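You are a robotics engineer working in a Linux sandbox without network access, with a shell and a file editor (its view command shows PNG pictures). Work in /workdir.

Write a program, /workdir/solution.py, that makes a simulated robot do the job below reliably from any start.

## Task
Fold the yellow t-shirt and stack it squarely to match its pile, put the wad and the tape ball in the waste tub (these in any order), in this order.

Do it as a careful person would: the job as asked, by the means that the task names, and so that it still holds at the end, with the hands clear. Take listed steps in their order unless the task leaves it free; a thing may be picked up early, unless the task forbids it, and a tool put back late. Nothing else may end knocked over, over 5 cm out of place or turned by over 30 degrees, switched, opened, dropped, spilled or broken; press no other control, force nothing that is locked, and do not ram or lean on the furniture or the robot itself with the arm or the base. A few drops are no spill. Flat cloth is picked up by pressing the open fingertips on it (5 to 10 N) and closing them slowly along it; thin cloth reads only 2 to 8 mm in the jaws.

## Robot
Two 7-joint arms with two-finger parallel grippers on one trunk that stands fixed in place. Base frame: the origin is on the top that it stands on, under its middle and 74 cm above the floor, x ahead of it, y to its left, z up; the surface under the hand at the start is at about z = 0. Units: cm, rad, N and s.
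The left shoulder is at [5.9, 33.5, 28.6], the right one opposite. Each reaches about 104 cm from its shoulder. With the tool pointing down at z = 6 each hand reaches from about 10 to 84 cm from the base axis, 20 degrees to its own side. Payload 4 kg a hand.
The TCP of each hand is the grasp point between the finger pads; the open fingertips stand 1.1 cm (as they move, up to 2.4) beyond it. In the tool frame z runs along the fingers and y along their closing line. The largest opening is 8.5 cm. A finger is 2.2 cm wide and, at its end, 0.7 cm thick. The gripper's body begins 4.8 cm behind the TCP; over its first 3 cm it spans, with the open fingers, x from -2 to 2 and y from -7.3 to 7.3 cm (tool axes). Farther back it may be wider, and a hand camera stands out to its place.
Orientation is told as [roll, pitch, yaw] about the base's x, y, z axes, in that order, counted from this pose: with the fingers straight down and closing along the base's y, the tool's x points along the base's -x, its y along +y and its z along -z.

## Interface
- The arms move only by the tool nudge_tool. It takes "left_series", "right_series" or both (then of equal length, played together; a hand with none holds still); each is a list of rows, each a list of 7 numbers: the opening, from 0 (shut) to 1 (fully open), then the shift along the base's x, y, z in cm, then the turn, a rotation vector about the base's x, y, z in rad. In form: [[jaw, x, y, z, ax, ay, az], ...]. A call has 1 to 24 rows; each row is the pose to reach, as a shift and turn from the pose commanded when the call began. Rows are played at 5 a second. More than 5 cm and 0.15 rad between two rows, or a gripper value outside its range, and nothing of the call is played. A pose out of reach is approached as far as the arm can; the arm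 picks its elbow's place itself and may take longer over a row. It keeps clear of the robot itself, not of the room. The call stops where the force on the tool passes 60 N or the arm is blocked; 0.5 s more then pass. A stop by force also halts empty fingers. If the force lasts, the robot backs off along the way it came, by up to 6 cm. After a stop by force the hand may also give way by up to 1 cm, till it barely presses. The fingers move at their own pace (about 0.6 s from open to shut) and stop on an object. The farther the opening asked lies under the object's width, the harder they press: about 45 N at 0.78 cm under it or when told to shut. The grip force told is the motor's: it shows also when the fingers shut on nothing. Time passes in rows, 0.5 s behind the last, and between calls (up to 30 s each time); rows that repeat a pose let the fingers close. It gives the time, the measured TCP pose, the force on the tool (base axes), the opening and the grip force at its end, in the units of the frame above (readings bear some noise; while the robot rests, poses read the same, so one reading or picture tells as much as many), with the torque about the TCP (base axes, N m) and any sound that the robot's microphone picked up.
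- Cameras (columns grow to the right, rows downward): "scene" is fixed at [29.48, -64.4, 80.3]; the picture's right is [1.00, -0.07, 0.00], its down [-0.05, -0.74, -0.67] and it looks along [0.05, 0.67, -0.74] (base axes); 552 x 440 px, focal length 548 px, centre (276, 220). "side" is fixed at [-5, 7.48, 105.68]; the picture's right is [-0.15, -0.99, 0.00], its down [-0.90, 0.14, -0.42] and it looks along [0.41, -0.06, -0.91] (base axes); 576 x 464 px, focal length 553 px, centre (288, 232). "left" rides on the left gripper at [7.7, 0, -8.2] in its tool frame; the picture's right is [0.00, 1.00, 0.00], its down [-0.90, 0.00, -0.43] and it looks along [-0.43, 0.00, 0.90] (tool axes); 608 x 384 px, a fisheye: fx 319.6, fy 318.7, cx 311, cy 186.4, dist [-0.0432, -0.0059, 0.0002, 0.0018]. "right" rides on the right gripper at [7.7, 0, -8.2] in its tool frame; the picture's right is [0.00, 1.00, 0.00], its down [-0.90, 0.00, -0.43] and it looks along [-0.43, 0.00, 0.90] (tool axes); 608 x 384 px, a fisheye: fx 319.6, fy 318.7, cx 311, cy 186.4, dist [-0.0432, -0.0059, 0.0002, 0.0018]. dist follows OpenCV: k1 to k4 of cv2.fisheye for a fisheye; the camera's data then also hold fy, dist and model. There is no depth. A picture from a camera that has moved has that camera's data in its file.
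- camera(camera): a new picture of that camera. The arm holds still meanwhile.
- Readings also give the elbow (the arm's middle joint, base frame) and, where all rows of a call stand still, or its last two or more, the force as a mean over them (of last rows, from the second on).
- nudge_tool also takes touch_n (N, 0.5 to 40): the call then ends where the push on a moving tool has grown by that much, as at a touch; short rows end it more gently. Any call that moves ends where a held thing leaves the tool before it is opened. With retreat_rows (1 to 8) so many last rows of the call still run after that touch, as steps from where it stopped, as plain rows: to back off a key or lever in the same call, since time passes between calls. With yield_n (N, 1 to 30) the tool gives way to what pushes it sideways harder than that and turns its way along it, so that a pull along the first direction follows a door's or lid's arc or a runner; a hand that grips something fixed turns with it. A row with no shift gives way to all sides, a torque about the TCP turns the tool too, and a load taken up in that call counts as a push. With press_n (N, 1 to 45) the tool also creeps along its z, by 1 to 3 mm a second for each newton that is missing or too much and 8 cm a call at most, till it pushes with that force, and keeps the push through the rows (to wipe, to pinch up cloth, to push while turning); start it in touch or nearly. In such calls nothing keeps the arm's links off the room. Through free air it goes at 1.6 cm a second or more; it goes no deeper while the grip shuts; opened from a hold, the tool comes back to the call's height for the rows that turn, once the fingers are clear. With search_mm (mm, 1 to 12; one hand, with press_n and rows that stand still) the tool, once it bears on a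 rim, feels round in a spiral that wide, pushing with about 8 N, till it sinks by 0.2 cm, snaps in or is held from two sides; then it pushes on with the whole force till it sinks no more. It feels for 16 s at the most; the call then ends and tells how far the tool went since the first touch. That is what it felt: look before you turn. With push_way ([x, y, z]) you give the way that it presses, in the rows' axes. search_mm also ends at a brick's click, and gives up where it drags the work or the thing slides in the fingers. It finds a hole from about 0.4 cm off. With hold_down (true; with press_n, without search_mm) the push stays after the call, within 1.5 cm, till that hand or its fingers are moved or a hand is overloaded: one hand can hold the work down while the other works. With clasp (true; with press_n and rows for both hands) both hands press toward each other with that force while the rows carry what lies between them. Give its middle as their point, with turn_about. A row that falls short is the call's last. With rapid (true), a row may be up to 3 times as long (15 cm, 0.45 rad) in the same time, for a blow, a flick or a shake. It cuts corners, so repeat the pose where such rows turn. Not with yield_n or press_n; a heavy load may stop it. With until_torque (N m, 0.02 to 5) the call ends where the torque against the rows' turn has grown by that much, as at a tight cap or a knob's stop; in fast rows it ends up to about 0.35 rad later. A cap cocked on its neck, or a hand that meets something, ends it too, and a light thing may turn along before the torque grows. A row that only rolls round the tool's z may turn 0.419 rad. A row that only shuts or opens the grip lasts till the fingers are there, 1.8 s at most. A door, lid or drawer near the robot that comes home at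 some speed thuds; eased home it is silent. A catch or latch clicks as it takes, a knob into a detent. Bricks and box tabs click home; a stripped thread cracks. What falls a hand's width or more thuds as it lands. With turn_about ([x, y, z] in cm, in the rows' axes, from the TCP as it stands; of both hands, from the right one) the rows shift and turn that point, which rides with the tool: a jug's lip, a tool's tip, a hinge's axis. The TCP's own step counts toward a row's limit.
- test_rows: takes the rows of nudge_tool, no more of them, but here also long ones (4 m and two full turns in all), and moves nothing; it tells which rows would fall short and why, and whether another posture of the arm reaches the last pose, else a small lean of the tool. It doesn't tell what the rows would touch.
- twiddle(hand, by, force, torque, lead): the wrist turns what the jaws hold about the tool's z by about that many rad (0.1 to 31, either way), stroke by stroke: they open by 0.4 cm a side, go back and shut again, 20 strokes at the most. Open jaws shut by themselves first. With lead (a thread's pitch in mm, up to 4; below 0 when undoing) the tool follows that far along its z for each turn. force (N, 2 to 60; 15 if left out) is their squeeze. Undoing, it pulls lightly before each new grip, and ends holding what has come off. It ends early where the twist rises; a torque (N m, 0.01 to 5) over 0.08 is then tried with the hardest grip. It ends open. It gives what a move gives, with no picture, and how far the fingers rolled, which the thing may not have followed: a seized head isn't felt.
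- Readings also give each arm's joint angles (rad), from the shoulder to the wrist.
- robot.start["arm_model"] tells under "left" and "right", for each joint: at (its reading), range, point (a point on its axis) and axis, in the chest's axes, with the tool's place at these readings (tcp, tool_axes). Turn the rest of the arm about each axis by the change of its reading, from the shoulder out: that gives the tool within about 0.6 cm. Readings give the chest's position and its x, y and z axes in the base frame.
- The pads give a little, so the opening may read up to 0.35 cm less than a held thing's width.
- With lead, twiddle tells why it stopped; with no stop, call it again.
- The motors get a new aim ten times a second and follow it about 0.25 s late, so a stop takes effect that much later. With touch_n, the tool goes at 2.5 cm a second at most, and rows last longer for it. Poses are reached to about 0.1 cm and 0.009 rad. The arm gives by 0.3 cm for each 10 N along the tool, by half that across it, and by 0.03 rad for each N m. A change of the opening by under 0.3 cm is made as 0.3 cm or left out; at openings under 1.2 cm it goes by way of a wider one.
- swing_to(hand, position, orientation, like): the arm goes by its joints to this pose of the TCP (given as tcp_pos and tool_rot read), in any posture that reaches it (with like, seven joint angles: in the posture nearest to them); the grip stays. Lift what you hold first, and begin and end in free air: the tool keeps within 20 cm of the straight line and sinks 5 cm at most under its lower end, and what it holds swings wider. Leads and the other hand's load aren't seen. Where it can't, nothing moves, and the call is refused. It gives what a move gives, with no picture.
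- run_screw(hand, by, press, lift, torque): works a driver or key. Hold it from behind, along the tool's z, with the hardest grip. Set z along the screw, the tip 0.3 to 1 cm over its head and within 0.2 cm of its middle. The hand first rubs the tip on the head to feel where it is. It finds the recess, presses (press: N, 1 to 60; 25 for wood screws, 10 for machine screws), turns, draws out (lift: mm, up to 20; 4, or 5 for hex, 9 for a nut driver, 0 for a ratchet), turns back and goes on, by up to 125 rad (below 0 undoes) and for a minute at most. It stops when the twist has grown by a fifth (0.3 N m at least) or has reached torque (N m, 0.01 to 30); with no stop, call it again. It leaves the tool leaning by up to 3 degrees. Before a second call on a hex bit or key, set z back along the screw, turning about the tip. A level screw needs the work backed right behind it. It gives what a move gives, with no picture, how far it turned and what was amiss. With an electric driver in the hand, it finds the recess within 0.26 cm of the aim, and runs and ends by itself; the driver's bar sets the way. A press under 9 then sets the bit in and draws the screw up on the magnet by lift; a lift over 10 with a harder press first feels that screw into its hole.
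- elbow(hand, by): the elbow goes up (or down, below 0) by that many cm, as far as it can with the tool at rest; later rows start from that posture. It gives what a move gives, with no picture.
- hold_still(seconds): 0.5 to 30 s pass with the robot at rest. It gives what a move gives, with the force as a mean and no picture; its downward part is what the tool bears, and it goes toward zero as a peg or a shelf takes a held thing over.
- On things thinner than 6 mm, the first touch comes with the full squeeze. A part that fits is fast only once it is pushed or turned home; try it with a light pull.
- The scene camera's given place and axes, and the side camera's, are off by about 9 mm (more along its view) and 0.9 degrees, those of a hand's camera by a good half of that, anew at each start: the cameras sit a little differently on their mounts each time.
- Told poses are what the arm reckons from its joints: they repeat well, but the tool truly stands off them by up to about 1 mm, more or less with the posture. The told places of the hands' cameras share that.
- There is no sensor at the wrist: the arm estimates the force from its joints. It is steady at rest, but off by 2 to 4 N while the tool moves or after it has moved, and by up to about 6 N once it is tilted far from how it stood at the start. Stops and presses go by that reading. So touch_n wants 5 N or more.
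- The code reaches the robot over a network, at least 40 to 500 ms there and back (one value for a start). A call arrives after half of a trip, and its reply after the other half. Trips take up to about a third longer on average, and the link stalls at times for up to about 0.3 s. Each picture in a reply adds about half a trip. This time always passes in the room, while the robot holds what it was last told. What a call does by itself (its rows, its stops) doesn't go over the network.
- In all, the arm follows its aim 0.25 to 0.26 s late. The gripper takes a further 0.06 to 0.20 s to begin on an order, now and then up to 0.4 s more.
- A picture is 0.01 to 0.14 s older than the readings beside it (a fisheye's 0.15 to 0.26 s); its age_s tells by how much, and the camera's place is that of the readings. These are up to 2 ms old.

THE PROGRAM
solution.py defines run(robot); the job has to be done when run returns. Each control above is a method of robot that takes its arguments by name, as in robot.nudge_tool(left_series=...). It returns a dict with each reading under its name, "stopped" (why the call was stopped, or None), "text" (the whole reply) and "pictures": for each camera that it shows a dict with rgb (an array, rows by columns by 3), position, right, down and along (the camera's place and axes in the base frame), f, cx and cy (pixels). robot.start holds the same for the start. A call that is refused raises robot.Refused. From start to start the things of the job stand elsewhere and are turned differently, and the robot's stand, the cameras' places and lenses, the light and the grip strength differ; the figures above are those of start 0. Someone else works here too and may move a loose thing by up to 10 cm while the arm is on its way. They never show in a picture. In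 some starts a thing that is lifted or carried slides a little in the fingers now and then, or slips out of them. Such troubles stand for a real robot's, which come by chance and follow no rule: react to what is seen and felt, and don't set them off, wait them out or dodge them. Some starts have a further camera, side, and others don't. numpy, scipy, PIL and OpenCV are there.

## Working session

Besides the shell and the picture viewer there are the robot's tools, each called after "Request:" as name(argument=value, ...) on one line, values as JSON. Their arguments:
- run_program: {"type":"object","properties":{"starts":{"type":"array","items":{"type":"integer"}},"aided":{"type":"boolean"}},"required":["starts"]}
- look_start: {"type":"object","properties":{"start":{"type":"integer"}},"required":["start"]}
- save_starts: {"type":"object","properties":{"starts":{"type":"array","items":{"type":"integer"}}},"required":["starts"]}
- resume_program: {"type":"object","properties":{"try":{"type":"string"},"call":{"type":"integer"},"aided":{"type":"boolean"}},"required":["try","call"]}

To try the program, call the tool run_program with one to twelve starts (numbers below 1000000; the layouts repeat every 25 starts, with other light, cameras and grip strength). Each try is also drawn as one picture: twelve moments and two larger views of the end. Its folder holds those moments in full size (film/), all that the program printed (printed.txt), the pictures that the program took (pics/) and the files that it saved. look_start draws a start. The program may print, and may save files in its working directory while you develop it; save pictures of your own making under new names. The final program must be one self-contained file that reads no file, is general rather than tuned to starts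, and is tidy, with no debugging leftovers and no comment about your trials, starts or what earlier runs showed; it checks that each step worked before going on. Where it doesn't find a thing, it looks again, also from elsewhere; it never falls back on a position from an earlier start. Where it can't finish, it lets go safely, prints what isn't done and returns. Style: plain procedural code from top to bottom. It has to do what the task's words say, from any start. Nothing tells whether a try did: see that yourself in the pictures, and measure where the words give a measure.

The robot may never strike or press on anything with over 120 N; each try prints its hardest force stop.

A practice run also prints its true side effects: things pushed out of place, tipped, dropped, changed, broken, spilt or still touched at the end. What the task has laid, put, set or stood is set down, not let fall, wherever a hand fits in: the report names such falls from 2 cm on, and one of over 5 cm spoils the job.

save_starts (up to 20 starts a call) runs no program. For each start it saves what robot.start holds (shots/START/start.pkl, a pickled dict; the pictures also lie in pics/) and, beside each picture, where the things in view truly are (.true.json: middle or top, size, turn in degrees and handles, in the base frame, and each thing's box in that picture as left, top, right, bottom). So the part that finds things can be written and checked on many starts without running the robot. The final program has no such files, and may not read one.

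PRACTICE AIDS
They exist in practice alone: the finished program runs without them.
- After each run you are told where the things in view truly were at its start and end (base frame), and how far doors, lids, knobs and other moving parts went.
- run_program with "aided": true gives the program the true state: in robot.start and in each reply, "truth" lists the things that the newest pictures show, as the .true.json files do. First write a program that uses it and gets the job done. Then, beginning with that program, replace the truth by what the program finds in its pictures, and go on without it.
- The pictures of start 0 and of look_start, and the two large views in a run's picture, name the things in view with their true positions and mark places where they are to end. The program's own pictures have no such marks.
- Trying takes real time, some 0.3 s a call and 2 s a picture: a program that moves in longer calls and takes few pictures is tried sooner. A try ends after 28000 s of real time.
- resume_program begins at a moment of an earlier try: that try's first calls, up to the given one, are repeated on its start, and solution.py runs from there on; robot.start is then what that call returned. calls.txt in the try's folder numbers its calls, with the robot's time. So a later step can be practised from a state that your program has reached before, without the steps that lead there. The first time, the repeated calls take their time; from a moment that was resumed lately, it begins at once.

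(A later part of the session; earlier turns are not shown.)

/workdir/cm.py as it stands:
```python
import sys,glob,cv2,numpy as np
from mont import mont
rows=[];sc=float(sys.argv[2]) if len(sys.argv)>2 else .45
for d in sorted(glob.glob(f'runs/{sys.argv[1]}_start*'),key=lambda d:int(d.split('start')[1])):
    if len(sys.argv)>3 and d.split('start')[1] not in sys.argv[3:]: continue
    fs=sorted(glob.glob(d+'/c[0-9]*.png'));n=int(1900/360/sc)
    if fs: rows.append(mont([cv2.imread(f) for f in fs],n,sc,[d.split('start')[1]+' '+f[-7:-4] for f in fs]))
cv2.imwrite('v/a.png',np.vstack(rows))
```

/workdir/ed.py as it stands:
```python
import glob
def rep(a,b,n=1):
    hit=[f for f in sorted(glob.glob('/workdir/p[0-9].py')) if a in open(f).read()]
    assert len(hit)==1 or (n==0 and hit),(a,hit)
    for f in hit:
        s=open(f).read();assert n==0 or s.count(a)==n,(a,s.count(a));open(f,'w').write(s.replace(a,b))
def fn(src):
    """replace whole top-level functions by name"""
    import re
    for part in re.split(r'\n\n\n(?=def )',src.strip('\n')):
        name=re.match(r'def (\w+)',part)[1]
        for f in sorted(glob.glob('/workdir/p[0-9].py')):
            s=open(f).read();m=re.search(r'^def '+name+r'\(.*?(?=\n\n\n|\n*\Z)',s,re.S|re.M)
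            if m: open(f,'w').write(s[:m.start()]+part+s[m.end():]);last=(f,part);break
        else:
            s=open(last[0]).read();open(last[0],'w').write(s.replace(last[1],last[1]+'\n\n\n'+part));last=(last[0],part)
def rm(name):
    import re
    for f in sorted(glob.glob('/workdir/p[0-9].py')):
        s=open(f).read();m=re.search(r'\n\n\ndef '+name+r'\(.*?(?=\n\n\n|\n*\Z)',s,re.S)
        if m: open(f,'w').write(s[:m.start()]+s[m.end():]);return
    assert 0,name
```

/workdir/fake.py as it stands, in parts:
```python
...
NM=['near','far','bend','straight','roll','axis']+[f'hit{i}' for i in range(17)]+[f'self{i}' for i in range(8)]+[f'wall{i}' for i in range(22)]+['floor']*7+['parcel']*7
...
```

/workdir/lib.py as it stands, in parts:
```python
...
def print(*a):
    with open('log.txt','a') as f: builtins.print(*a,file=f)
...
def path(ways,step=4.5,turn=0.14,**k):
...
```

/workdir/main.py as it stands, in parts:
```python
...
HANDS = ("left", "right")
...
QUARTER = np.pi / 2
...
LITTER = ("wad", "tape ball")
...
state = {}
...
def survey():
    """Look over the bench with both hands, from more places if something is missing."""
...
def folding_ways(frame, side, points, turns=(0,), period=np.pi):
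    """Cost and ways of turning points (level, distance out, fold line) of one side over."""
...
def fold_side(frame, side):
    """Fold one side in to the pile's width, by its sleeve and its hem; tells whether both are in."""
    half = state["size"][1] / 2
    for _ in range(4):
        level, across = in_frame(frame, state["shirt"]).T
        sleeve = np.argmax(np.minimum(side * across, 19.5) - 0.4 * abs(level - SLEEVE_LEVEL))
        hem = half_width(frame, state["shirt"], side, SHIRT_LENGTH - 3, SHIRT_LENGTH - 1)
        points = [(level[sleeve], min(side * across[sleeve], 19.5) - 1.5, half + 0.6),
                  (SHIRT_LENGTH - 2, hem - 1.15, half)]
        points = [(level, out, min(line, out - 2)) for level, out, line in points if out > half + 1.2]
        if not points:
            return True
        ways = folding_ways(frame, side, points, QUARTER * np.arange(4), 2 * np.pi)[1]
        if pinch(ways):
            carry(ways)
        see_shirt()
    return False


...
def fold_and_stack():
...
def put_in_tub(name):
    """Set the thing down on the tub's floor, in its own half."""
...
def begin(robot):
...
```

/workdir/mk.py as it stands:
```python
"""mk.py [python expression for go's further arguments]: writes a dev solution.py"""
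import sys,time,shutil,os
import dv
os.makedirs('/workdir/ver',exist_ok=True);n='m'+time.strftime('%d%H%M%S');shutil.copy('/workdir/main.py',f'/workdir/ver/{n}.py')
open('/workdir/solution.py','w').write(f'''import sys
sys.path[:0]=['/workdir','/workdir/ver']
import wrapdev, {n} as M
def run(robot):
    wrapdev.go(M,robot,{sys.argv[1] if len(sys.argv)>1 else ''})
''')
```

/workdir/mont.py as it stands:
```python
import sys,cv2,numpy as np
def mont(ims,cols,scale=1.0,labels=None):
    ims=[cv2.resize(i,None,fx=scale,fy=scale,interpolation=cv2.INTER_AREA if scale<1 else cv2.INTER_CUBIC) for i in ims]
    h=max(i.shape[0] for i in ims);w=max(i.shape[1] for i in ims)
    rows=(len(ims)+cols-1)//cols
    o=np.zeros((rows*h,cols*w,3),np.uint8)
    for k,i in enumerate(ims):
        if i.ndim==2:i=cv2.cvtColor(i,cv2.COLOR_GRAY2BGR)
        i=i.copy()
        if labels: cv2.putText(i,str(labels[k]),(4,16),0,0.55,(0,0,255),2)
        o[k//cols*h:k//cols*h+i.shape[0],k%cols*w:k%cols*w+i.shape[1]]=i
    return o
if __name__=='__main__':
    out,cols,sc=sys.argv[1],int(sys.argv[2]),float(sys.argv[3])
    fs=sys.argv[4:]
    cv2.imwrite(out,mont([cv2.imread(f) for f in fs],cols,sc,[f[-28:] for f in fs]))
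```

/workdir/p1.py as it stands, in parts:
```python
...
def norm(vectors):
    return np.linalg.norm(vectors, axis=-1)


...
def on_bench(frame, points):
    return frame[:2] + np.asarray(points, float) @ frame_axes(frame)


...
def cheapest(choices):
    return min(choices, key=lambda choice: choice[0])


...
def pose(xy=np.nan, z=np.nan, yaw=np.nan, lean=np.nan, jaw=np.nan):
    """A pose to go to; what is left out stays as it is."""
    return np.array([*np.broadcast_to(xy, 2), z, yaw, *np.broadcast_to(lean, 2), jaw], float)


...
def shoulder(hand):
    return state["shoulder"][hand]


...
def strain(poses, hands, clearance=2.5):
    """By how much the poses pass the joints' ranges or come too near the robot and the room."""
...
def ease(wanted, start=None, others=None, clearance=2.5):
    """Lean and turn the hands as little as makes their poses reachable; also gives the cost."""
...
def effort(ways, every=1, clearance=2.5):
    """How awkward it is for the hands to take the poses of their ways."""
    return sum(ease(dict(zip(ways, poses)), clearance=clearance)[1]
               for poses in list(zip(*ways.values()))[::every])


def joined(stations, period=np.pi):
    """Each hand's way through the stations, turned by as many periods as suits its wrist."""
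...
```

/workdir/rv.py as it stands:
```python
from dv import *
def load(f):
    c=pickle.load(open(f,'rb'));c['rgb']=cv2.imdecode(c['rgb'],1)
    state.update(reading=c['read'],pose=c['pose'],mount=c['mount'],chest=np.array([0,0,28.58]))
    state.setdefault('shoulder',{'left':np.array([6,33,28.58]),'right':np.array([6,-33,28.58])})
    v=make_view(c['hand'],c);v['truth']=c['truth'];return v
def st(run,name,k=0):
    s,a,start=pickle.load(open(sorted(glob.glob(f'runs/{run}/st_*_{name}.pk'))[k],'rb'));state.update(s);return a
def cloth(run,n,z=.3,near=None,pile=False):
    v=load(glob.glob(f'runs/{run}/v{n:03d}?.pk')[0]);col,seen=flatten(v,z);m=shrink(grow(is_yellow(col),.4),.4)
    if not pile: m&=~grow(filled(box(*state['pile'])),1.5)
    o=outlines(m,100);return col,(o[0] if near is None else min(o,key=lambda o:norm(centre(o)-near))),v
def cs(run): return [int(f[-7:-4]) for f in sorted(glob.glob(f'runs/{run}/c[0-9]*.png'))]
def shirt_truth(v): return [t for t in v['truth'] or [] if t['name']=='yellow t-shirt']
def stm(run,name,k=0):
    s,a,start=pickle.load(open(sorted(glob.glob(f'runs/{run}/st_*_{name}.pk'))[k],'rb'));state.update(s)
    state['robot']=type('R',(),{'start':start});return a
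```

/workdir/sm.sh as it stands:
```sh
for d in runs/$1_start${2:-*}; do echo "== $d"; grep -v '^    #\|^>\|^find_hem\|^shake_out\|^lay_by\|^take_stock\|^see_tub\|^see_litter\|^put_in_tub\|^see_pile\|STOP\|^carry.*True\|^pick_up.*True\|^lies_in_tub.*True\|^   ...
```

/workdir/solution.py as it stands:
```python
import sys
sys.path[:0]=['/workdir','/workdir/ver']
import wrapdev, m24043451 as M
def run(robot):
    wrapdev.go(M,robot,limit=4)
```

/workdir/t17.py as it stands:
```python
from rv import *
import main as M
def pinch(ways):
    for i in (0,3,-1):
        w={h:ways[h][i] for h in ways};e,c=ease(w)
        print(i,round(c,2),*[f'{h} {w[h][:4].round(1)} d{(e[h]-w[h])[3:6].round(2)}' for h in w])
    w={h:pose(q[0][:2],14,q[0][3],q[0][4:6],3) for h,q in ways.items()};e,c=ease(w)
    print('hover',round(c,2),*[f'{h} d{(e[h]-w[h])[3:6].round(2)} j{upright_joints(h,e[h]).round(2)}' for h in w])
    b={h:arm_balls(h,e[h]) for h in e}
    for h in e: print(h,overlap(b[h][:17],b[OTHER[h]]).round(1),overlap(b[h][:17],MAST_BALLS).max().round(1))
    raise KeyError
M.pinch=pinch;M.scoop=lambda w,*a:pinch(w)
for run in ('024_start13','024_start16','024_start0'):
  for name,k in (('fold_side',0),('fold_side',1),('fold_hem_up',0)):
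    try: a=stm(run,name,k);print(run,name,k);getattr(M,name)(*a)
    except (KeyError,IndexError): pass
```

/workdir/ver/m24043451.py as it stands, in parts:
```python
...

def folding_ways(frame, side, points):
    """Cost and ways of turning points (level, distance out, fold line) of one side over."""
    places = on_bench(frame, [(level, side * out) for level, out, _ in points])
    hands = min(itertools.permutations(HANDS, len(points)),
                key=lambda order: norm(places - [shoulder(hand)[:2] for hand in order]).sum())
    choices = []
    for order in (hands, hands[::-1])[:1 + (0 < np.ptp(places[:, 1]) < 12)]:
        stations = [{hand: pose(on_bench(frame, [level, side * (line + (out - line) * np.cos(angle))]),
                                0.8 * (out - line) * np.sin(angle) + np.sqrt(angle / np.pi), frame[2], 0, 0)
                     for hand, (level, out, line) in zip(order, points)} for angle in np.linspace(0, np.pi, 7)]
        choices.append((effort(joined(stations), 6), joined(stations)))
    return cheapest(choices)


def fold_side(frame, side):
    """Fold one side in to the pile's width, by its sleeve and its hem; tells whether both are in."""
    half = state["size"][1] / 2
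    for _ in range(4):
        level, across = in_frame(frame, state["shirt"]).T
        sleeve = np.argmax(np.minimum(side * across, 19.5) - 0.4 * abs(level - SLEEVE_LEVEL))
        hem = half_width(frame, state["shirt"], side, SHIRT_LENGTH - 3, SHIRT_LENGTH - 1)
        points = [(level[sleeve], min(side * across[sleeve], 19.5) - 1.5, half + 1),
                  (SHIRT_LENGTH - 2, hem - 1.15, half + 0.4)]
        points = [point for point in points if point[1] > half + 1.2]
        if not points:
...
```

```bash
cd /workdir && cat > t18.py <<'E'
from rv import *
from fake import NM
a=stm('024_start13','fold_side',0);print(state['parcels'],state['walls'])
state['pose']['left']=pose([43.7,-4.4],0,4.2,0,0)
for yaw in -2.11+np.arange(-4,3)*np.pi/4:
    w={'right':pose([25.8,-27.9],0,yaw,0,0)};e,c=ease(w);s=strain({**state['pose'],**e},['right'])
    print(round(yaw,2),round(c,2),(e['right']-w['right'])[3:6],{NM[i]:round(s[i],1) for i in np.flatnonzero(s>.05)})
E
python t18.py; python mont.py v/a.png 2 1.6 runs/024_start13/c043.png runs/024_start13/film/06_219s.png
```

```text
[[ 0.71 -0.7  42.25]] [[ 0.7   0.71 76.23]
 [ 0.71 -0.7  53.25]
 [-0.7  -0.71 49.  ]]
-5.25 2.85 [ 0.5  -0.06 -0.61] {'roll': np.float64(0.4), 'parcel': np.float64(0.3)}
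-4.47 0.61 [-0.07  0.03 -0.38] {'near': np.float64(0.1), 'roll': np.float64(0.1)}
-3.68 3.41 [-0.51  0.14 -0.48] {'near': np.float64(0.4), 'roll': np.float64(0.1)}
-2.9 9.5 [ 1.07 -0.06 -0.69] {'floor': np.float64(0.2), 'parcel': np.float64(0.5)}
-2.11 2.4 [ 0.44 -0.02 -0.59] {'parcel': np.float64(0.2)}
-1.32 0.58 [-0.1   0.03 -0.39] {'near': np.float64(0.1)}
-0.54 2.95 [-0.44  0.33 -0.6 ] {'near': np.float64(0.3), 'floor': np.float64(0.1)}
```

View /workdir/v/a.png

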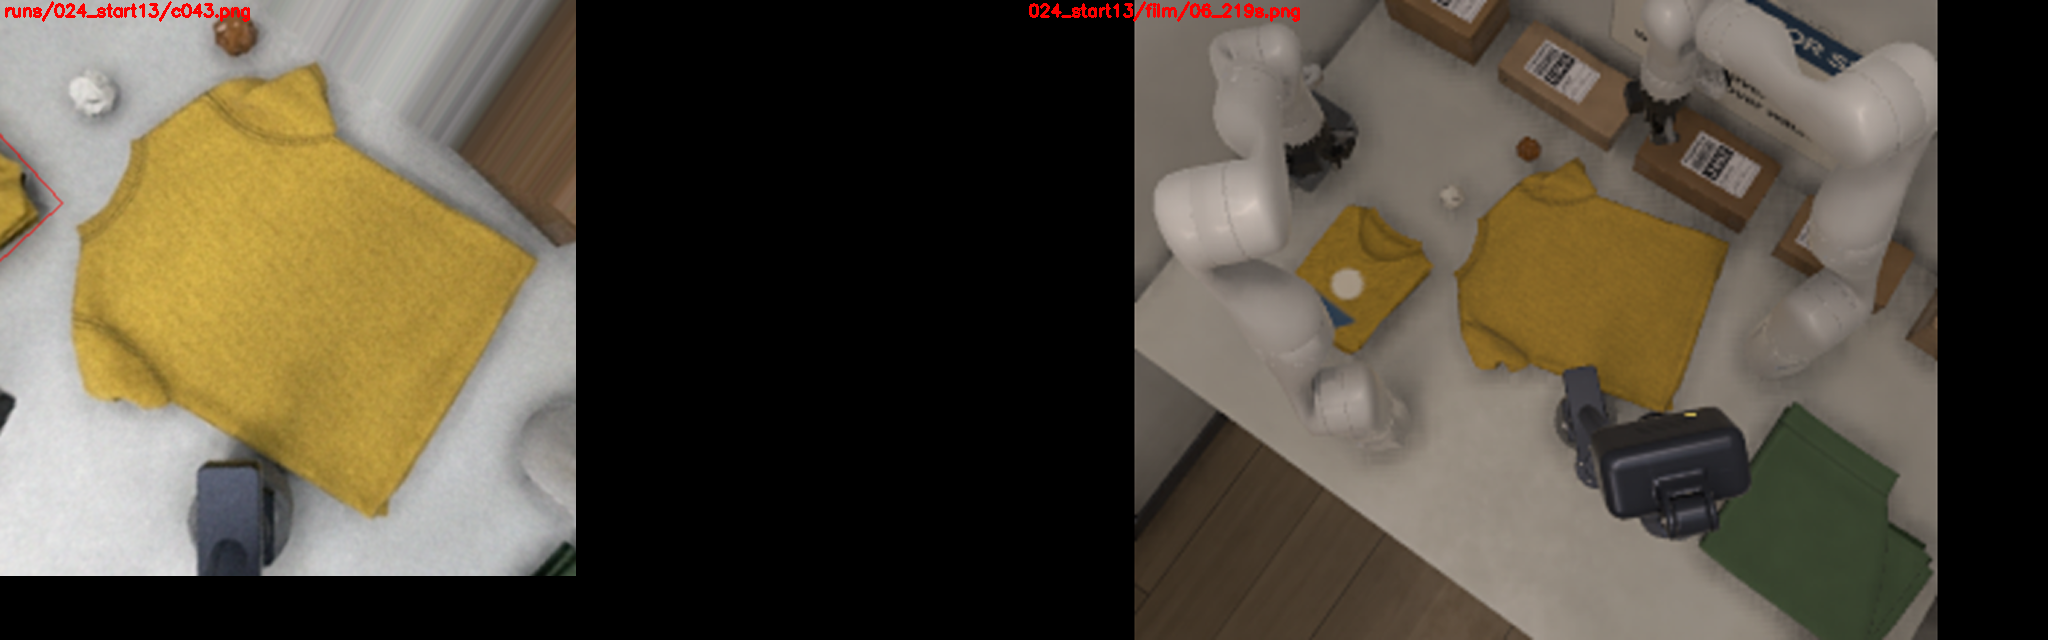

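```bash
cd /workdir && cat > /tmp/e.py <<'E'
import sys;sys.path.insert(0,'/workdir')
from ed import *
fn('''def folding_ways(frame, side, points):
    """Cost and ways of turning points (level, distance out, fold line) of one side over."""
    places = on_bench(frame, [(level, side * out) for level, out, _ in points])
    hands = min(itertools.permutations(HANDS, len(points)),
                key=lambda order: norm(places - [shoulder(hand)[:2] for hand in order]).sum())
    choices = []
    for order in (hands, hands[::-1])[:1 + (0 < np.ptp(places[:, 1]) < 12)]:
        ways = joined([{hand: pose(on_bench(frame, [level, side * (line + (out - line) * np.cos(angle))]),
                                   0.8 * (out - line) * np.sin(angle) + np.sqrt(angle / np.pi), frame[2], 0, 0)
                        for hand, (level, out, line) in zip(order, points)}
                       for angle in np.linspace(0, np.pi, 7)])
        choices.append((effort(ways, 6), ways))
    return cheapest(choices)


def best_turned(ways):
    """The ways with each hand turned about the vertical to where it has room."""
    for hand, way in list(ways.items()):
        choices = []
        for turn in np.radians(np.arange(0, 360, 45)):
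            turned = {**ways, **joined([{hand: q + pose(0, 0, turn, 0, 0)} for q in way], 2 * np.pi)}
            choices.append((effort(turned, 6, 4) + 0.4 * abs(np.sin(turn)) + 0.03 * (turn > 0), turned))
        ways = cheapest(choices)[1]
    return ways''')
rep('folding_ways(frame, side, points, QUARTER * np.arange(4), 2 * np.pi)[1]','best_turned(folding_ways(frame, side, points)[1])')
fn('''def run(robot):
    begin(robot)
    survey()
    fold_and_stack()
    for name in LITTER:
        put_in_tub(name)''')
E
python /tmp/e.py;  time python t17.py | grep -v '^left \|^right \|^3 \|^hover' | head -14; python mk.py "limit=4"
```

```text
024_start13 fold_side 0
0 0.61 left [43.7 -4.4  0.   1. ] d[ 0.03 -0.02 -0.06] right [ 25.8 -27.9   0.   -1.3] d[-0.09  0.04 -0.39]
-1 0.6 left [29.9  4.   1.   1. ] d[ 0. -0.  0.] right [ 16.3 -22.2   1.   -1.3] d[-0.06  0.07 -0.42]
024_start13 fold_side 1
0 0.38 left [13.5 15.3  0.   4.2] d[0.03 0.12 0.23] right [  1.7 -13.3   0.    1. ] d[ 0.01 -0.11 -0.19]
-1 0.38 left [27.3  7.   1.   4.2] d[ 0. -0.  0.] right [  8.4 -17.4   1.    1. ] d[-0.   -0.13 -0.28]
024_start13 fold_hem_up 0
0 1.03 left [ 16.8 -27.8   0.    2.6] d[ 0.22  0.19 -0.17] right [  4.5 -20.1   0.   -0.6] d[-0.03  0.23 -0.17]
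-1 0.01 left [37.1  4.7  3.5  2.6] d[ 0.    0.02 -0.01] right [24.8 12.3  3.5 -0.6] d[ 0.   -0.02  0.02]
024_start16 fold_side 0
0 0.0 left [34.5  3.3  0.   2.3] d[0. 0. 0.] right [ 52.1 -23.1   0.   -4. ] d[0. 0. 0.]
-1 0.0 left [22.  -7.2  1.   2.3] d[0. 0. 0.] right [ 43.7 -30.    1.   -4. ] d[0. 0. 0.]
024_start16 fold_side 1
0 0.04 left [  7.  -19.9   0.   -0.9] d[0. 0. 0.] right [ 29.9 -41.5   0.   -4. ] d[ 0.   -0.07  0.09]
real	0m25.068s
user	0m25.055s
sys	0m0.144s
```

Request:
run_program(starts=[13,16,8,12,18,2], aided=true)

```text
start 13: the program ran to its end; ended at 476 s after 112 calls; force stops 0; side effects: none; picture: runs/025_start13/film.png
truly, at the start (base frame, cm): yellow t-shirt middle [9.3, -12.2, 3.2], its own corners (two of the hem, then the upper outer ends) [[3.4, -6.9, 0.1], [9.1, -11.5, 0.1], [5.7, -22.7, 0.1], [11.0, -2.9, 0.1]], the middle of its top edge [13.5, -19.8, 0.5], 21% lying open; wad middle [42.3, 15.0, 1.8], turned -69.0 degrees; waste tub top [57.1, 38.7, 0.4], turned -135.0 degrees; tape ball middle [48.6, 0.7, 1.7], turned 28.0 degrees; returned parcel middle [58.4, -8.9, 3.0], turned -136.0 degrees; folded yellow t-shirt middle [31.0, 33.1, 3.1], turned -138.0 degrees; returned parcel middle [38.6, -28.7, 3.8], turned -134.0 degrees; folded yellow t-shirt middle [30.9, 33.2, 1.0], turned -141.0 degrees; waste tub middle [57.1, 38.7, 3.0], turned -135.0 degrees; returned parcel middle [77.5, 10.2, 5.0], turned -133.0 degrees
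truly, at the end (base frame, cm): yellow t-shirt middle [23.7, -2.5, 0.9], its own corners (two of the hem, then the upper outer ends) [[15.1, -23.3, 1.2], [7.3, -17.4, 0.9], [23.2, 7.9, 1.4], [33.1, 2.0, 2.5]], the middle of its top edge [33.4, 14.2, 0.2], 49% lying open; wad middle [42.3, 15.0, 1.8], turned -69.0 degrees; waste tub top [57.1, 38.7, 0.4], turned -135.0 degrees; tape ball middle [48.6, 0.7, 1.7], turned 28.0 degrees; folded yellow t-shirt middle [31.0, 33.1, 3.1], turned -138.0 degrees; waste tub middle [57.1, 38.7, 3.0], turned -135.0 degrees; folded yellow t-shirt middle [30.9, 33.2, 1.0], turned -141.0 degrees
          ^^^^^^^^^^^^^^^^^^^^^^^^^^^
KeyError: 'dev abort'

start 16: the program ran to its end; ended at 496 s after 135 calls; force stops 0; side effects: none; picture: runs/025_start16/film.png
truly, at the start (base frame, cm): yellow t-shirt middle [34.4, -34.3, 3.2], its own corners (two of the hem, then the upper outer ends) [[26.5, -35.2, 0.1], [33.7, -34.0, 0.1], [40.0, -43.8, 0.1], [28.4, -26.9, 0.1]], the middle of its top edge [42.9, -36.0, 0.5], 20% lying open; wad middle [52.4, 2.5, 1.8], turned 148.0 degrees; waste tub top [33.0, 37.7, 0.4], turned -90.0 degrees; tape ball middle [55.0, 20.8, 1.7], turned 157.0 degrees; folded yellow t-shirt middle [27.5, 16.7, 3.1], turned -113.0 degrees; returned parcel middle [67.6, -23.0, 3.8], turned -89.0 degrees; folded yellow t-shirt middle [27.3, 17.5, 1.0], turned -115.0 degrees; waste tub middle [33.0, 37.7, 3.0], turned -90.0 degrees; returned parcel middle [67.6, 32.0, 5.0], turned -88.0 degrees; returned parcel middle [67.6, 5.0, 3.0], turned -91.0 degrees; returned parcel middle [67.6, -50.0, 2.8], turned -88.0 degrees
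truly, at the end (base frame, cm): yellow t-shirt middle [27.6, 17.2, 5.4], its own corners (two of the hem, then the upper outer ends) [[38.1, 20.8, 4.7], [33.1, 10.0, 5.1], [28.2, 13.0, 6.0], [32.7, 16.5, 5.1]], the middle of its top edge [39.1, 13.3, 3.6], 30% lying open; wad middle [35.9, 37.3, 2.2], turned 148.0 degrees; waste tub top [33.0, 37.7, 0.4], turned -90.0 degrees; tape ball middle [28.7, 37.9, 2.1], turned 152.0 degrees; waste tub middle [33.0, 37.7, 3.0], turned -90.0 degrees; folded yellow t-shirt middle [27.5, 16.7, 3.1], turned -113.0 degrees; folded yellow t-shirt middle [27.3, 17.5, 1.0], turned -115.0 degrees; returned parcel middle [67.6, -23.0, 3.8], turned -89.0 degrees; returned parcel middle [67.6, -50.0, 2.8], turned -88.0 degrees; returned parcel middle [67.6, 32.0, 5.0], turned -88.0 degrees; green shorts middle [25.0, -69.2, 4.0], its own corners (two of the hem, then the upper outer ends) [[30.7, -87.6, 3.3], [32.3, -85.8, 4.2], [40.3, -74.4, 3.3], [40.3, -75.5, 4.3]], the middle of its top edge [41.1, -56.5, 4.9], 33% lying open

start 8: the program ran to its end; ended at 443 s after 100 calls; force stops 0; side effects: none; picture: runs/025_start8/film.png
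truly, at the start (base frame, cm): yellow t-shirt middle [38.6, -34.3, 3.2], its own corners (two of the hem, then the upper outer ends) [[30.8, -35.7, 0.1], [37.9, -34.1, 0.1], [44.6, -43.6, 0.1], [32.2, -27.3, 0.1]], the middle of its top edge [47.2, -35.6, 0.5], 21% lying open; wad middle [47.3, 10.3, 1.8], turned -165.0 degrees; waste tub top [38.0, 37.7, 0.4], turned -90.0 degrees; tape ball middle [59.7, 18.8, 1.7], turned 20.0 degrees; waste tub middle [38.0, 37.7, 3.0], turned -90.0 degrees; returned parcel middle [72.6, -23.0, 3.8], turned -89.0 degrees; folded yellow t-shirt middle [21.4, 11.7, 3.1], turned -105.0 degrees; folded yellow t-shirt middle [21.2, 11.9, 1.0], turned -107.0 degrees; returned parcel middle [72.6, 32.0, 5.0], turned -88.0 degrees; returned parcel middle [72.6, 5.0, 3.0], turned -91.0 degrees; returned parcel middle [72.6, -50.0, 2.8], turned -88.0 degrees
truly, at the end (base frame, cm): yellow t-shirt middle [35.5, -16.3, 0.9], its own corners (two of the hem, then the upper outer ends) [[54.7, -6.8, 1.3], [57.8, -16.4, 0.7], [29.8, -21.6, 2.3], [28.1, -15.6, 2.0]], the middle of its top edge [17.8, -24.4, 0.2], 51% lying open; wad middle [47.3, 10.3, 1.8], turned -165.0 degrees; waste tub top [38.0, 37.7, 0.4], turned -90.0 degrees; tape ball middle [59.7, 18.8, 1.7], turned 20.0 degrees; waste tub middle [38.0, 37.7, 3.0], turned -90.0 degrees; returned parcel middle [72.6, 32.0, 5.0], turned -88.0 degrees; folded yellow t-shirt middle [21.4, 11.7, 3.1], turned -105.0 degrees; folded yellow t-shirt middle [21.2, 11.9, 1.0], turned -107.0 degrees; returned parcel middle [72.6, 5.0, 3.0], turned -91.0 degrees
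          ^^^^^^^^^^^^^^^^^^^^^^^^^^^
KeyError: 'dev abort'

start 12: the program ran to its end; ended at 466 s after 91 calls; force stops 0; side effects: none; picture: runs/025_start12/film.png
truly, at the start (base frame, cm): yellow t-shirt middle [9.7, -13.9, 3.2], its own corners (two of the hem, then the upper outer ends) [[4.0, -8.3, 0.1], [9.5, -13.1, 0.1], [5.7, -24.2, 0.1], [11.7, -4.6, 0.1]], the middle of its top edge [13.6, -21.6, 0.5], 21% lying open; wad middle [44.6, 10.9, 1.8], turned 140.0 degrees; waste tub top [57.1, 38.7, 0.4], turned -135.0 degrees; tape ball middle [56.5, 21.5, 1.7], turned 14.0 degrees; returned parcel middle [58.4, -8.9, 3.0], turned -136.0 degrees; waste tub middle [57.1, 38.7, 3.0], turned -135.0 degrees; folded yellow t-shirt middle [33.3, 32.7, 3.1], turned -111.0 degrees; returned parcel middle [38.6, -28.7, 3.8], turned -134.0 degrees; folded yellow t-shirt middle [33.2, 33.0, 1.0], turned -113.0 degrees
truly, at the end (base frame, cm): yellow t-shirt middle [23.8, -4.2, 0.5], its own corners (two of the hem, then the upper outer ends) [[25.9, -30.7, 0.2], [-0.2, -14.8, 0.2], [13.0, 14.0, 0.7], [43.6, -8.6, 1.0]], the middle of its top edge [33.5, 13.0, 0.2], 92% lying open; wad middle [44.6, 10.9, 1.8], turned 140.0 degrees; waste tub top [57.1, 38.7, 0.4], turned -135.0 degrees; tape ball middle [56.5, 21.5, 1.7], turned 14.0 degrees; returned parcel middle [38.6, -28.7, 3.8], turned -134.0 degrees; returned parcel middle [58.4, -8.9, 3.0], turned -136.0 degrees; returned parcel middle [19.5, -47.8, 2.8], turned -133.0 degrees; returned parcel middle [77.5, 10.2, 5.0], turned -133.0 degrees; folded yellow t-shirt middle [33.3, 32.7, 3.1], turned -111.0 degrees; folded yellow t-shirt middle [33.2, 33.0, 1.0], turned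 -113.0 degrees
          ^^^^^^^^^^^^^^^^^^^^^^^^^^^
KeyError: 'dev abort'

start 18: the program ran to its end; ended at 1284 s after 297 calls; force stops 0; side effects: none; picture: runs/025_start18/film.png
truly, at the start (base frame, cm): yellow t-shirt middle [9.1, -13.4, 3.2], its own corners (two of the hem, then the upper outer ends) [[3.3, -8.0, 0.1], [8.9, -12.7, 0.1], [5.2, -23.8, 0.1], [11.0, -4.2, 0.1]], the middle of its top edge [13.2, -21.1, 0.5], 20% lying open; wad middle [47.8, 20.5, 1.8], turned 116.0 degrees; waste tub top [57.1, 38.7, 0.4], turned -135.0 degrees; tape ball middle [58.5, 10.4, 1.7], turned -163.0 degrees; folded yellow t-shirt middle [30.6, 34.5, 3.1], turned -118.0 degrees; waste tub middle [57.1, 38.7, 3.0], turned -135.0 degrees; folded yellow t-shirt middle [31.0, 35.2, 1.0], turned -120.0 degrees; returned parcel middle [58.4, -8.9, 3.0], turned -136.0 degrees; returned parcel middle [38.6, -28.7, 3.8], turned -134.0 degrees
truly, at the end (base frame, cm): yellow t-shirt middle [29.9, 36.8, 5.8], its own corners (two of the hem, then the upper outer ends) [[41.7, 40.0, 3.4], [31.2, 32.1, 4.6], [30.2, 30.9, 6.3], [35.3, 41.1, 5.8]], the middle of its top edge [42.2, 33.0, 4.3], 29% lying open; wad middle [58.9, 36.5, 2.2], turned 119.0 degrees; waste tub top [56.9, 38.5, 0.4], turned -135.0 degrees; tape ball middle [53.9, 40.7, 2.1], turned -163.0 degrees; returned parcel middle [38.6, -28.7, 3.8], turned -134.0 degrees; waste tub middle [56.9, 38.5, 3.0], turned -135.0 degrees; returned parcel middle [58.4, -8.9, 3.0], turned -136.0 degrees; folded yellow t-shirt middle [30.6, 34.5, 3.1], turned -118.0 degrees; folded yellow t-shirt middle [31.0, 35.2, 1.0], turned -120.0 degrees; returned parcel middle [77.5,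 10.2, 5.0], turned -133.0 degrees; returned parcel middle [19.5, -47.8, 2.8], turned -133.0 degrees
Not done: the shirt does not lie squarely on its pile.

start 2: the program ran to its end; ended at 516 s after 135 calls; force stops 0; side effects: none; picture: runs/025_start2/film.png
truly, at the start (base frame, cm): yellow t-shirt middle [40.2, -19.0, 3.2], its own corners (two of the hem, then the upper outer ends) [[32.3, -19.1, 0.1], [39.6, -18.6, 0.1], [44.8, -29.1, 0.1], [35.0, -11.1, 0.1]], the middle of its top edge [48.5, -21.6, 0.5], 21% lying open; wad middle [53.9, 27.0, 1.8], turned 176.0 degrees; waste tub top [38.0, 52.7, 0.4], turned -90.0 degrees; tape ball middle [48.9, 39.9, 1.7], turned 150.0 degrees; waste tub middle [38.0, 52.7, 3.0], turned -90.0 degrees; folded yellow t-shirt middle [28.6, 31.7, 3.1], turned -67.0 degrees; folded yellow t-shirt middle [28.3, 31.9, 1.0], turned -70.0 degrees; returned parcel middle [72.6, 47.0, 5.0], turned -88.0 degrees; returned parcel middle [72.6, -8.0, 3.8], turned -89.0 degrees
truly, at the end (base frame, cm): yellow t-shirt middle [26.8, 31.3, 5.6], its own corners (two of the hem, then the upper outer ends) [[30.8, 38.2, 4.7], [35.3, 27.6, 5.0], [31.0, 27.5, 6.5], [26.9, 34.9, 6.2]], the middle of its top edge [38.9, 36.1, 4.3], 31% lying open; wad middle [40.8, 52.1, 2.2], turned 168.0 degrees; waste tub top [38.1, 52.4, 0.4], turned -91.0 degrees; tape ball middle [34.7, 52.6, 2.1], turned 151.0 degrees; waste tub middle [38.1, 52.4, 3.0], turned -91.0 degrees; folded yellow t-shirt middle [28.6, 31.7, 3.1], turned -67.0 degrees; green shorts middle [30.0, -54.2, 4.0], its own corners (two of the hem, then the upper outer ends) [[35.7, -72.6, 3.3], [37.3, -70.8, 4.2], [45.3, -59.5, 3.3],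 [45.3, -60.5, 4.3]], the middle of its top edge [46.1, -41.5, 4.9], 33% lying open; folded yellow t-shirt middle [28.3, 31.9, 1.0], turned -70.0 degrees; folded green shorts middle [32.4, -56.9, 2.4], turned -89.0 degrees; folded green shorts middle [30.4, -57.2, 0.8], turned -91.0 degrees; returned parcel middle [72.6, -35.0, 2.8], turned -88.0 degrees; returned parcel middle [72.6, -8.0, 3.8], turned -89.0 degrees; returned parcel middle [72.6, 47.0, 5.0], turned -88.0 degrees; returned parcel middle [72.6, -62.0, 5.5], turned -91.0 degrees
```

```bash
cd /workdir; bash sm.sh 025 | sed 's/! stopped in row[^;]*;//g'; python cm.py 025 0.52
```

```text
== runs/025_start12
best_place [38.86 16.5 -2.14] #12;pinch True #17 [0.3, 0.46]; ! right hand OOR: row 8 (row 8: the arm would meet the robot's body; short by 2.7 cm and 0.07 rad);lies_flat False #32;best_place [35.57 14.67 -2.12] #32;pinch True #37 [0.46, 0.53];lies_flat True #47;spread_shirt [35.36 14. -2.12] #47; ! right hand OOR: row 4 (row 4: joint 4 at its end (1 is at the shoulder); short by 2.2 cm and 0.087 rad);pinch False #52 [3.04, 3.0]; ! right hand OOR: row 4 (row 4: joint 4 at its end (1 is at the shoulder); short by 2.3 cm and 0.087 rad);pinch False #63 [3.04, 2.96]; ! right hand OOR: row 4 (row 4: joint 4 at its end (1 is at the shoulder); short by 2.2 cm and 0.087 rad);pinch False #74 [3.04, 3.04]; ! right hand OOR: row 4 (row 4: joint 4 at its end (1 is at the shoulder); short by 1.0 cm and 0.035 rad); ! the right upper arm leant on something, up to 33 N;  the commanded pose is now the me; ! right hand OOR: row 1 (row 1: joint 4 at its end (1 is at the shoulder); short by 0.1 cm and 0.07 rad); ! right hand OOR: row 1 (row 1: joint 4 at its end (1 is at the shoulder); short by 0.1 cm and 0.07 rad); ! right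 hand OOR: row 1 (row 1: joint 4 at its end (1 is at the shoulder); short by 2.0 cm and 0.122 rad);pinch False #91 [3.04, 2.96];KeyError: 'dev abort';;END wall 866;
== runs/025_start13
best_place [31.7 21.14 -1.9 ] #12;pinch True #17 [0.4, 0.4];lies_flat False #30;best_place [35.57 14.67 -2.12] #30;pinch True #35 [0.43, 0.24];lies_flat True #45;spread_shirt [34.95 15.36 -2.11] #45;pinch True #50 [0.43, 0.4];fold_side True #58;pinch True #64 [0.55, 0.29];fold_side True #72;scoop<5> -> False #78 [3.0, 3.04];scoop<5> -> False #91 [3.0, 3.04];scoop<5> -> False #105 [3.0, 3.0];fold_hem_up None #112;KeyError: 'dev abort';;END wall 1062;
== runs/025_start16
best_place [ 9.96 -32.44 0.27] #12;pinch True #17 [0.28, 0.28];lies_flat False #26;best_place [13.76 -0.36 -0.92] #26;pinch True #31 [0.36, 0.52];lies_flat True #46;spread_shirt [13.43 -0.28 -0.91] #46;pinch True #51 [0.48, 0.24];fold_side True #58;pinch True #63 [0.44, 0.24];fold_side True #70;scoop<5> -> True #74 [0.32, 0.28];fold_hem_up [22. -9.75 -0.93] #80;scoop<5> -> True #91 [0.76, 0.68];turn_onto_pile True #95;covers_pile True #99;  the commanded pose now lies on t;END wall 1080;
== runs/025_start18
best_place [ 4.09 -7.32 0.36] #12;pinch True #17 [0.2, 0.28]; ! right hand OOR: row 9 (row 9: the arm would meet the robot's body; short by 1.6 cm and 0.035 rad); ! right hand OOR: row 1 (row 1: the arm would meet the robot's body; short by 2.4 cm and 0.017 rad);best_place [ 4.09 -7.32 0.36] #29;pinch True #36 [0.24, 0.8];lies_flat False #50;best_place [30.57 22.34 -1.87] #50;pinch True #55 [0.32, 0.44];lies_flat False #72;best_place [30.57 22.34 -1.87] #72;pinch True #77 [0.36, 0.2];lies_flat False #97;best_place [30.57 22.34 -1.87] #97;pinch True #103 [0.44, 0.32];lies_flat False #123;best_place [30.57 22.34 -1.87] #123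;pinch True #128 [0.64, 0.28];lies_flat False #148;best_place [30.57 22.34 -1.87] #148;pinch True #154 [0.44, 0.4];lies_flat True #174;spread_shirt [27.71 23.41 -1.81] #174;pinch True #180 [0.56, 0.44];fold_side True #187;pinch True #193 [0.24, 0.2];fold_side True #201;scoop<5> -> False #206 [3.0, 3.04];scoop<5> -> False #218 [3.04, 3.0];scoop<5> -> True #229 [0.36, 0.24];fold_hem_up [22.8 9.97 -1.79] #236;scoop<5> -> True #248 [0.72, 0.72];turn_onto_pile True #252;covers_pile False #257; ! refused swing_to it found no way there; nothing moved;END wall 2712;
== runs/025_start2
best_place [13.57 -3.56 0.04] #11;pinch True #16 [0.26, 0.26];lies_flat False #25;best_place [13. -1. -0.17] #25;pinch True #30 [0.59, 0.36];lies_flat True #45;spread_shirt [12.64 -1.24 -0.16] #45;pinch True #50 [0.59, 0.23];fold_side True #57;pinch True #62 [0.4, 0.26];fold_side True #69;scoop<5> -> True #73 [0.36, 0.23];fold_hem_up [25.81 -4.25 -0.14] #79;scoop<5> -> True #90 [0.73, 0.79];turn_onto_pile True #94;covers_pile True #99;END wall 1102;
== runs/025_start8
best_place [ 12.07 -31.68 0.21] #12;pinch True #17 [0.62, 0.35];lies_flat False #26;best_place [ 14.5 -23.5 0.35] #26;pinch True #31 [0.62, 0.62];lies_flat True #43;spread_shirt [ 14.07 -23.3 0.34] #43;pinch True #48 [0.39, 0.23];fold_side True #56;pinch True #61 [0.39, 0.12];fold_side True #68;scoop<5> -> False #73 [3.0, 3.0];scoop<5> -> False #83 [3.0, 3.0];scoop<5> -> False #93 [3.04, 3.0];fold_hem_up None #100;KeyError: 'dev abort';;END wall 852;
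```

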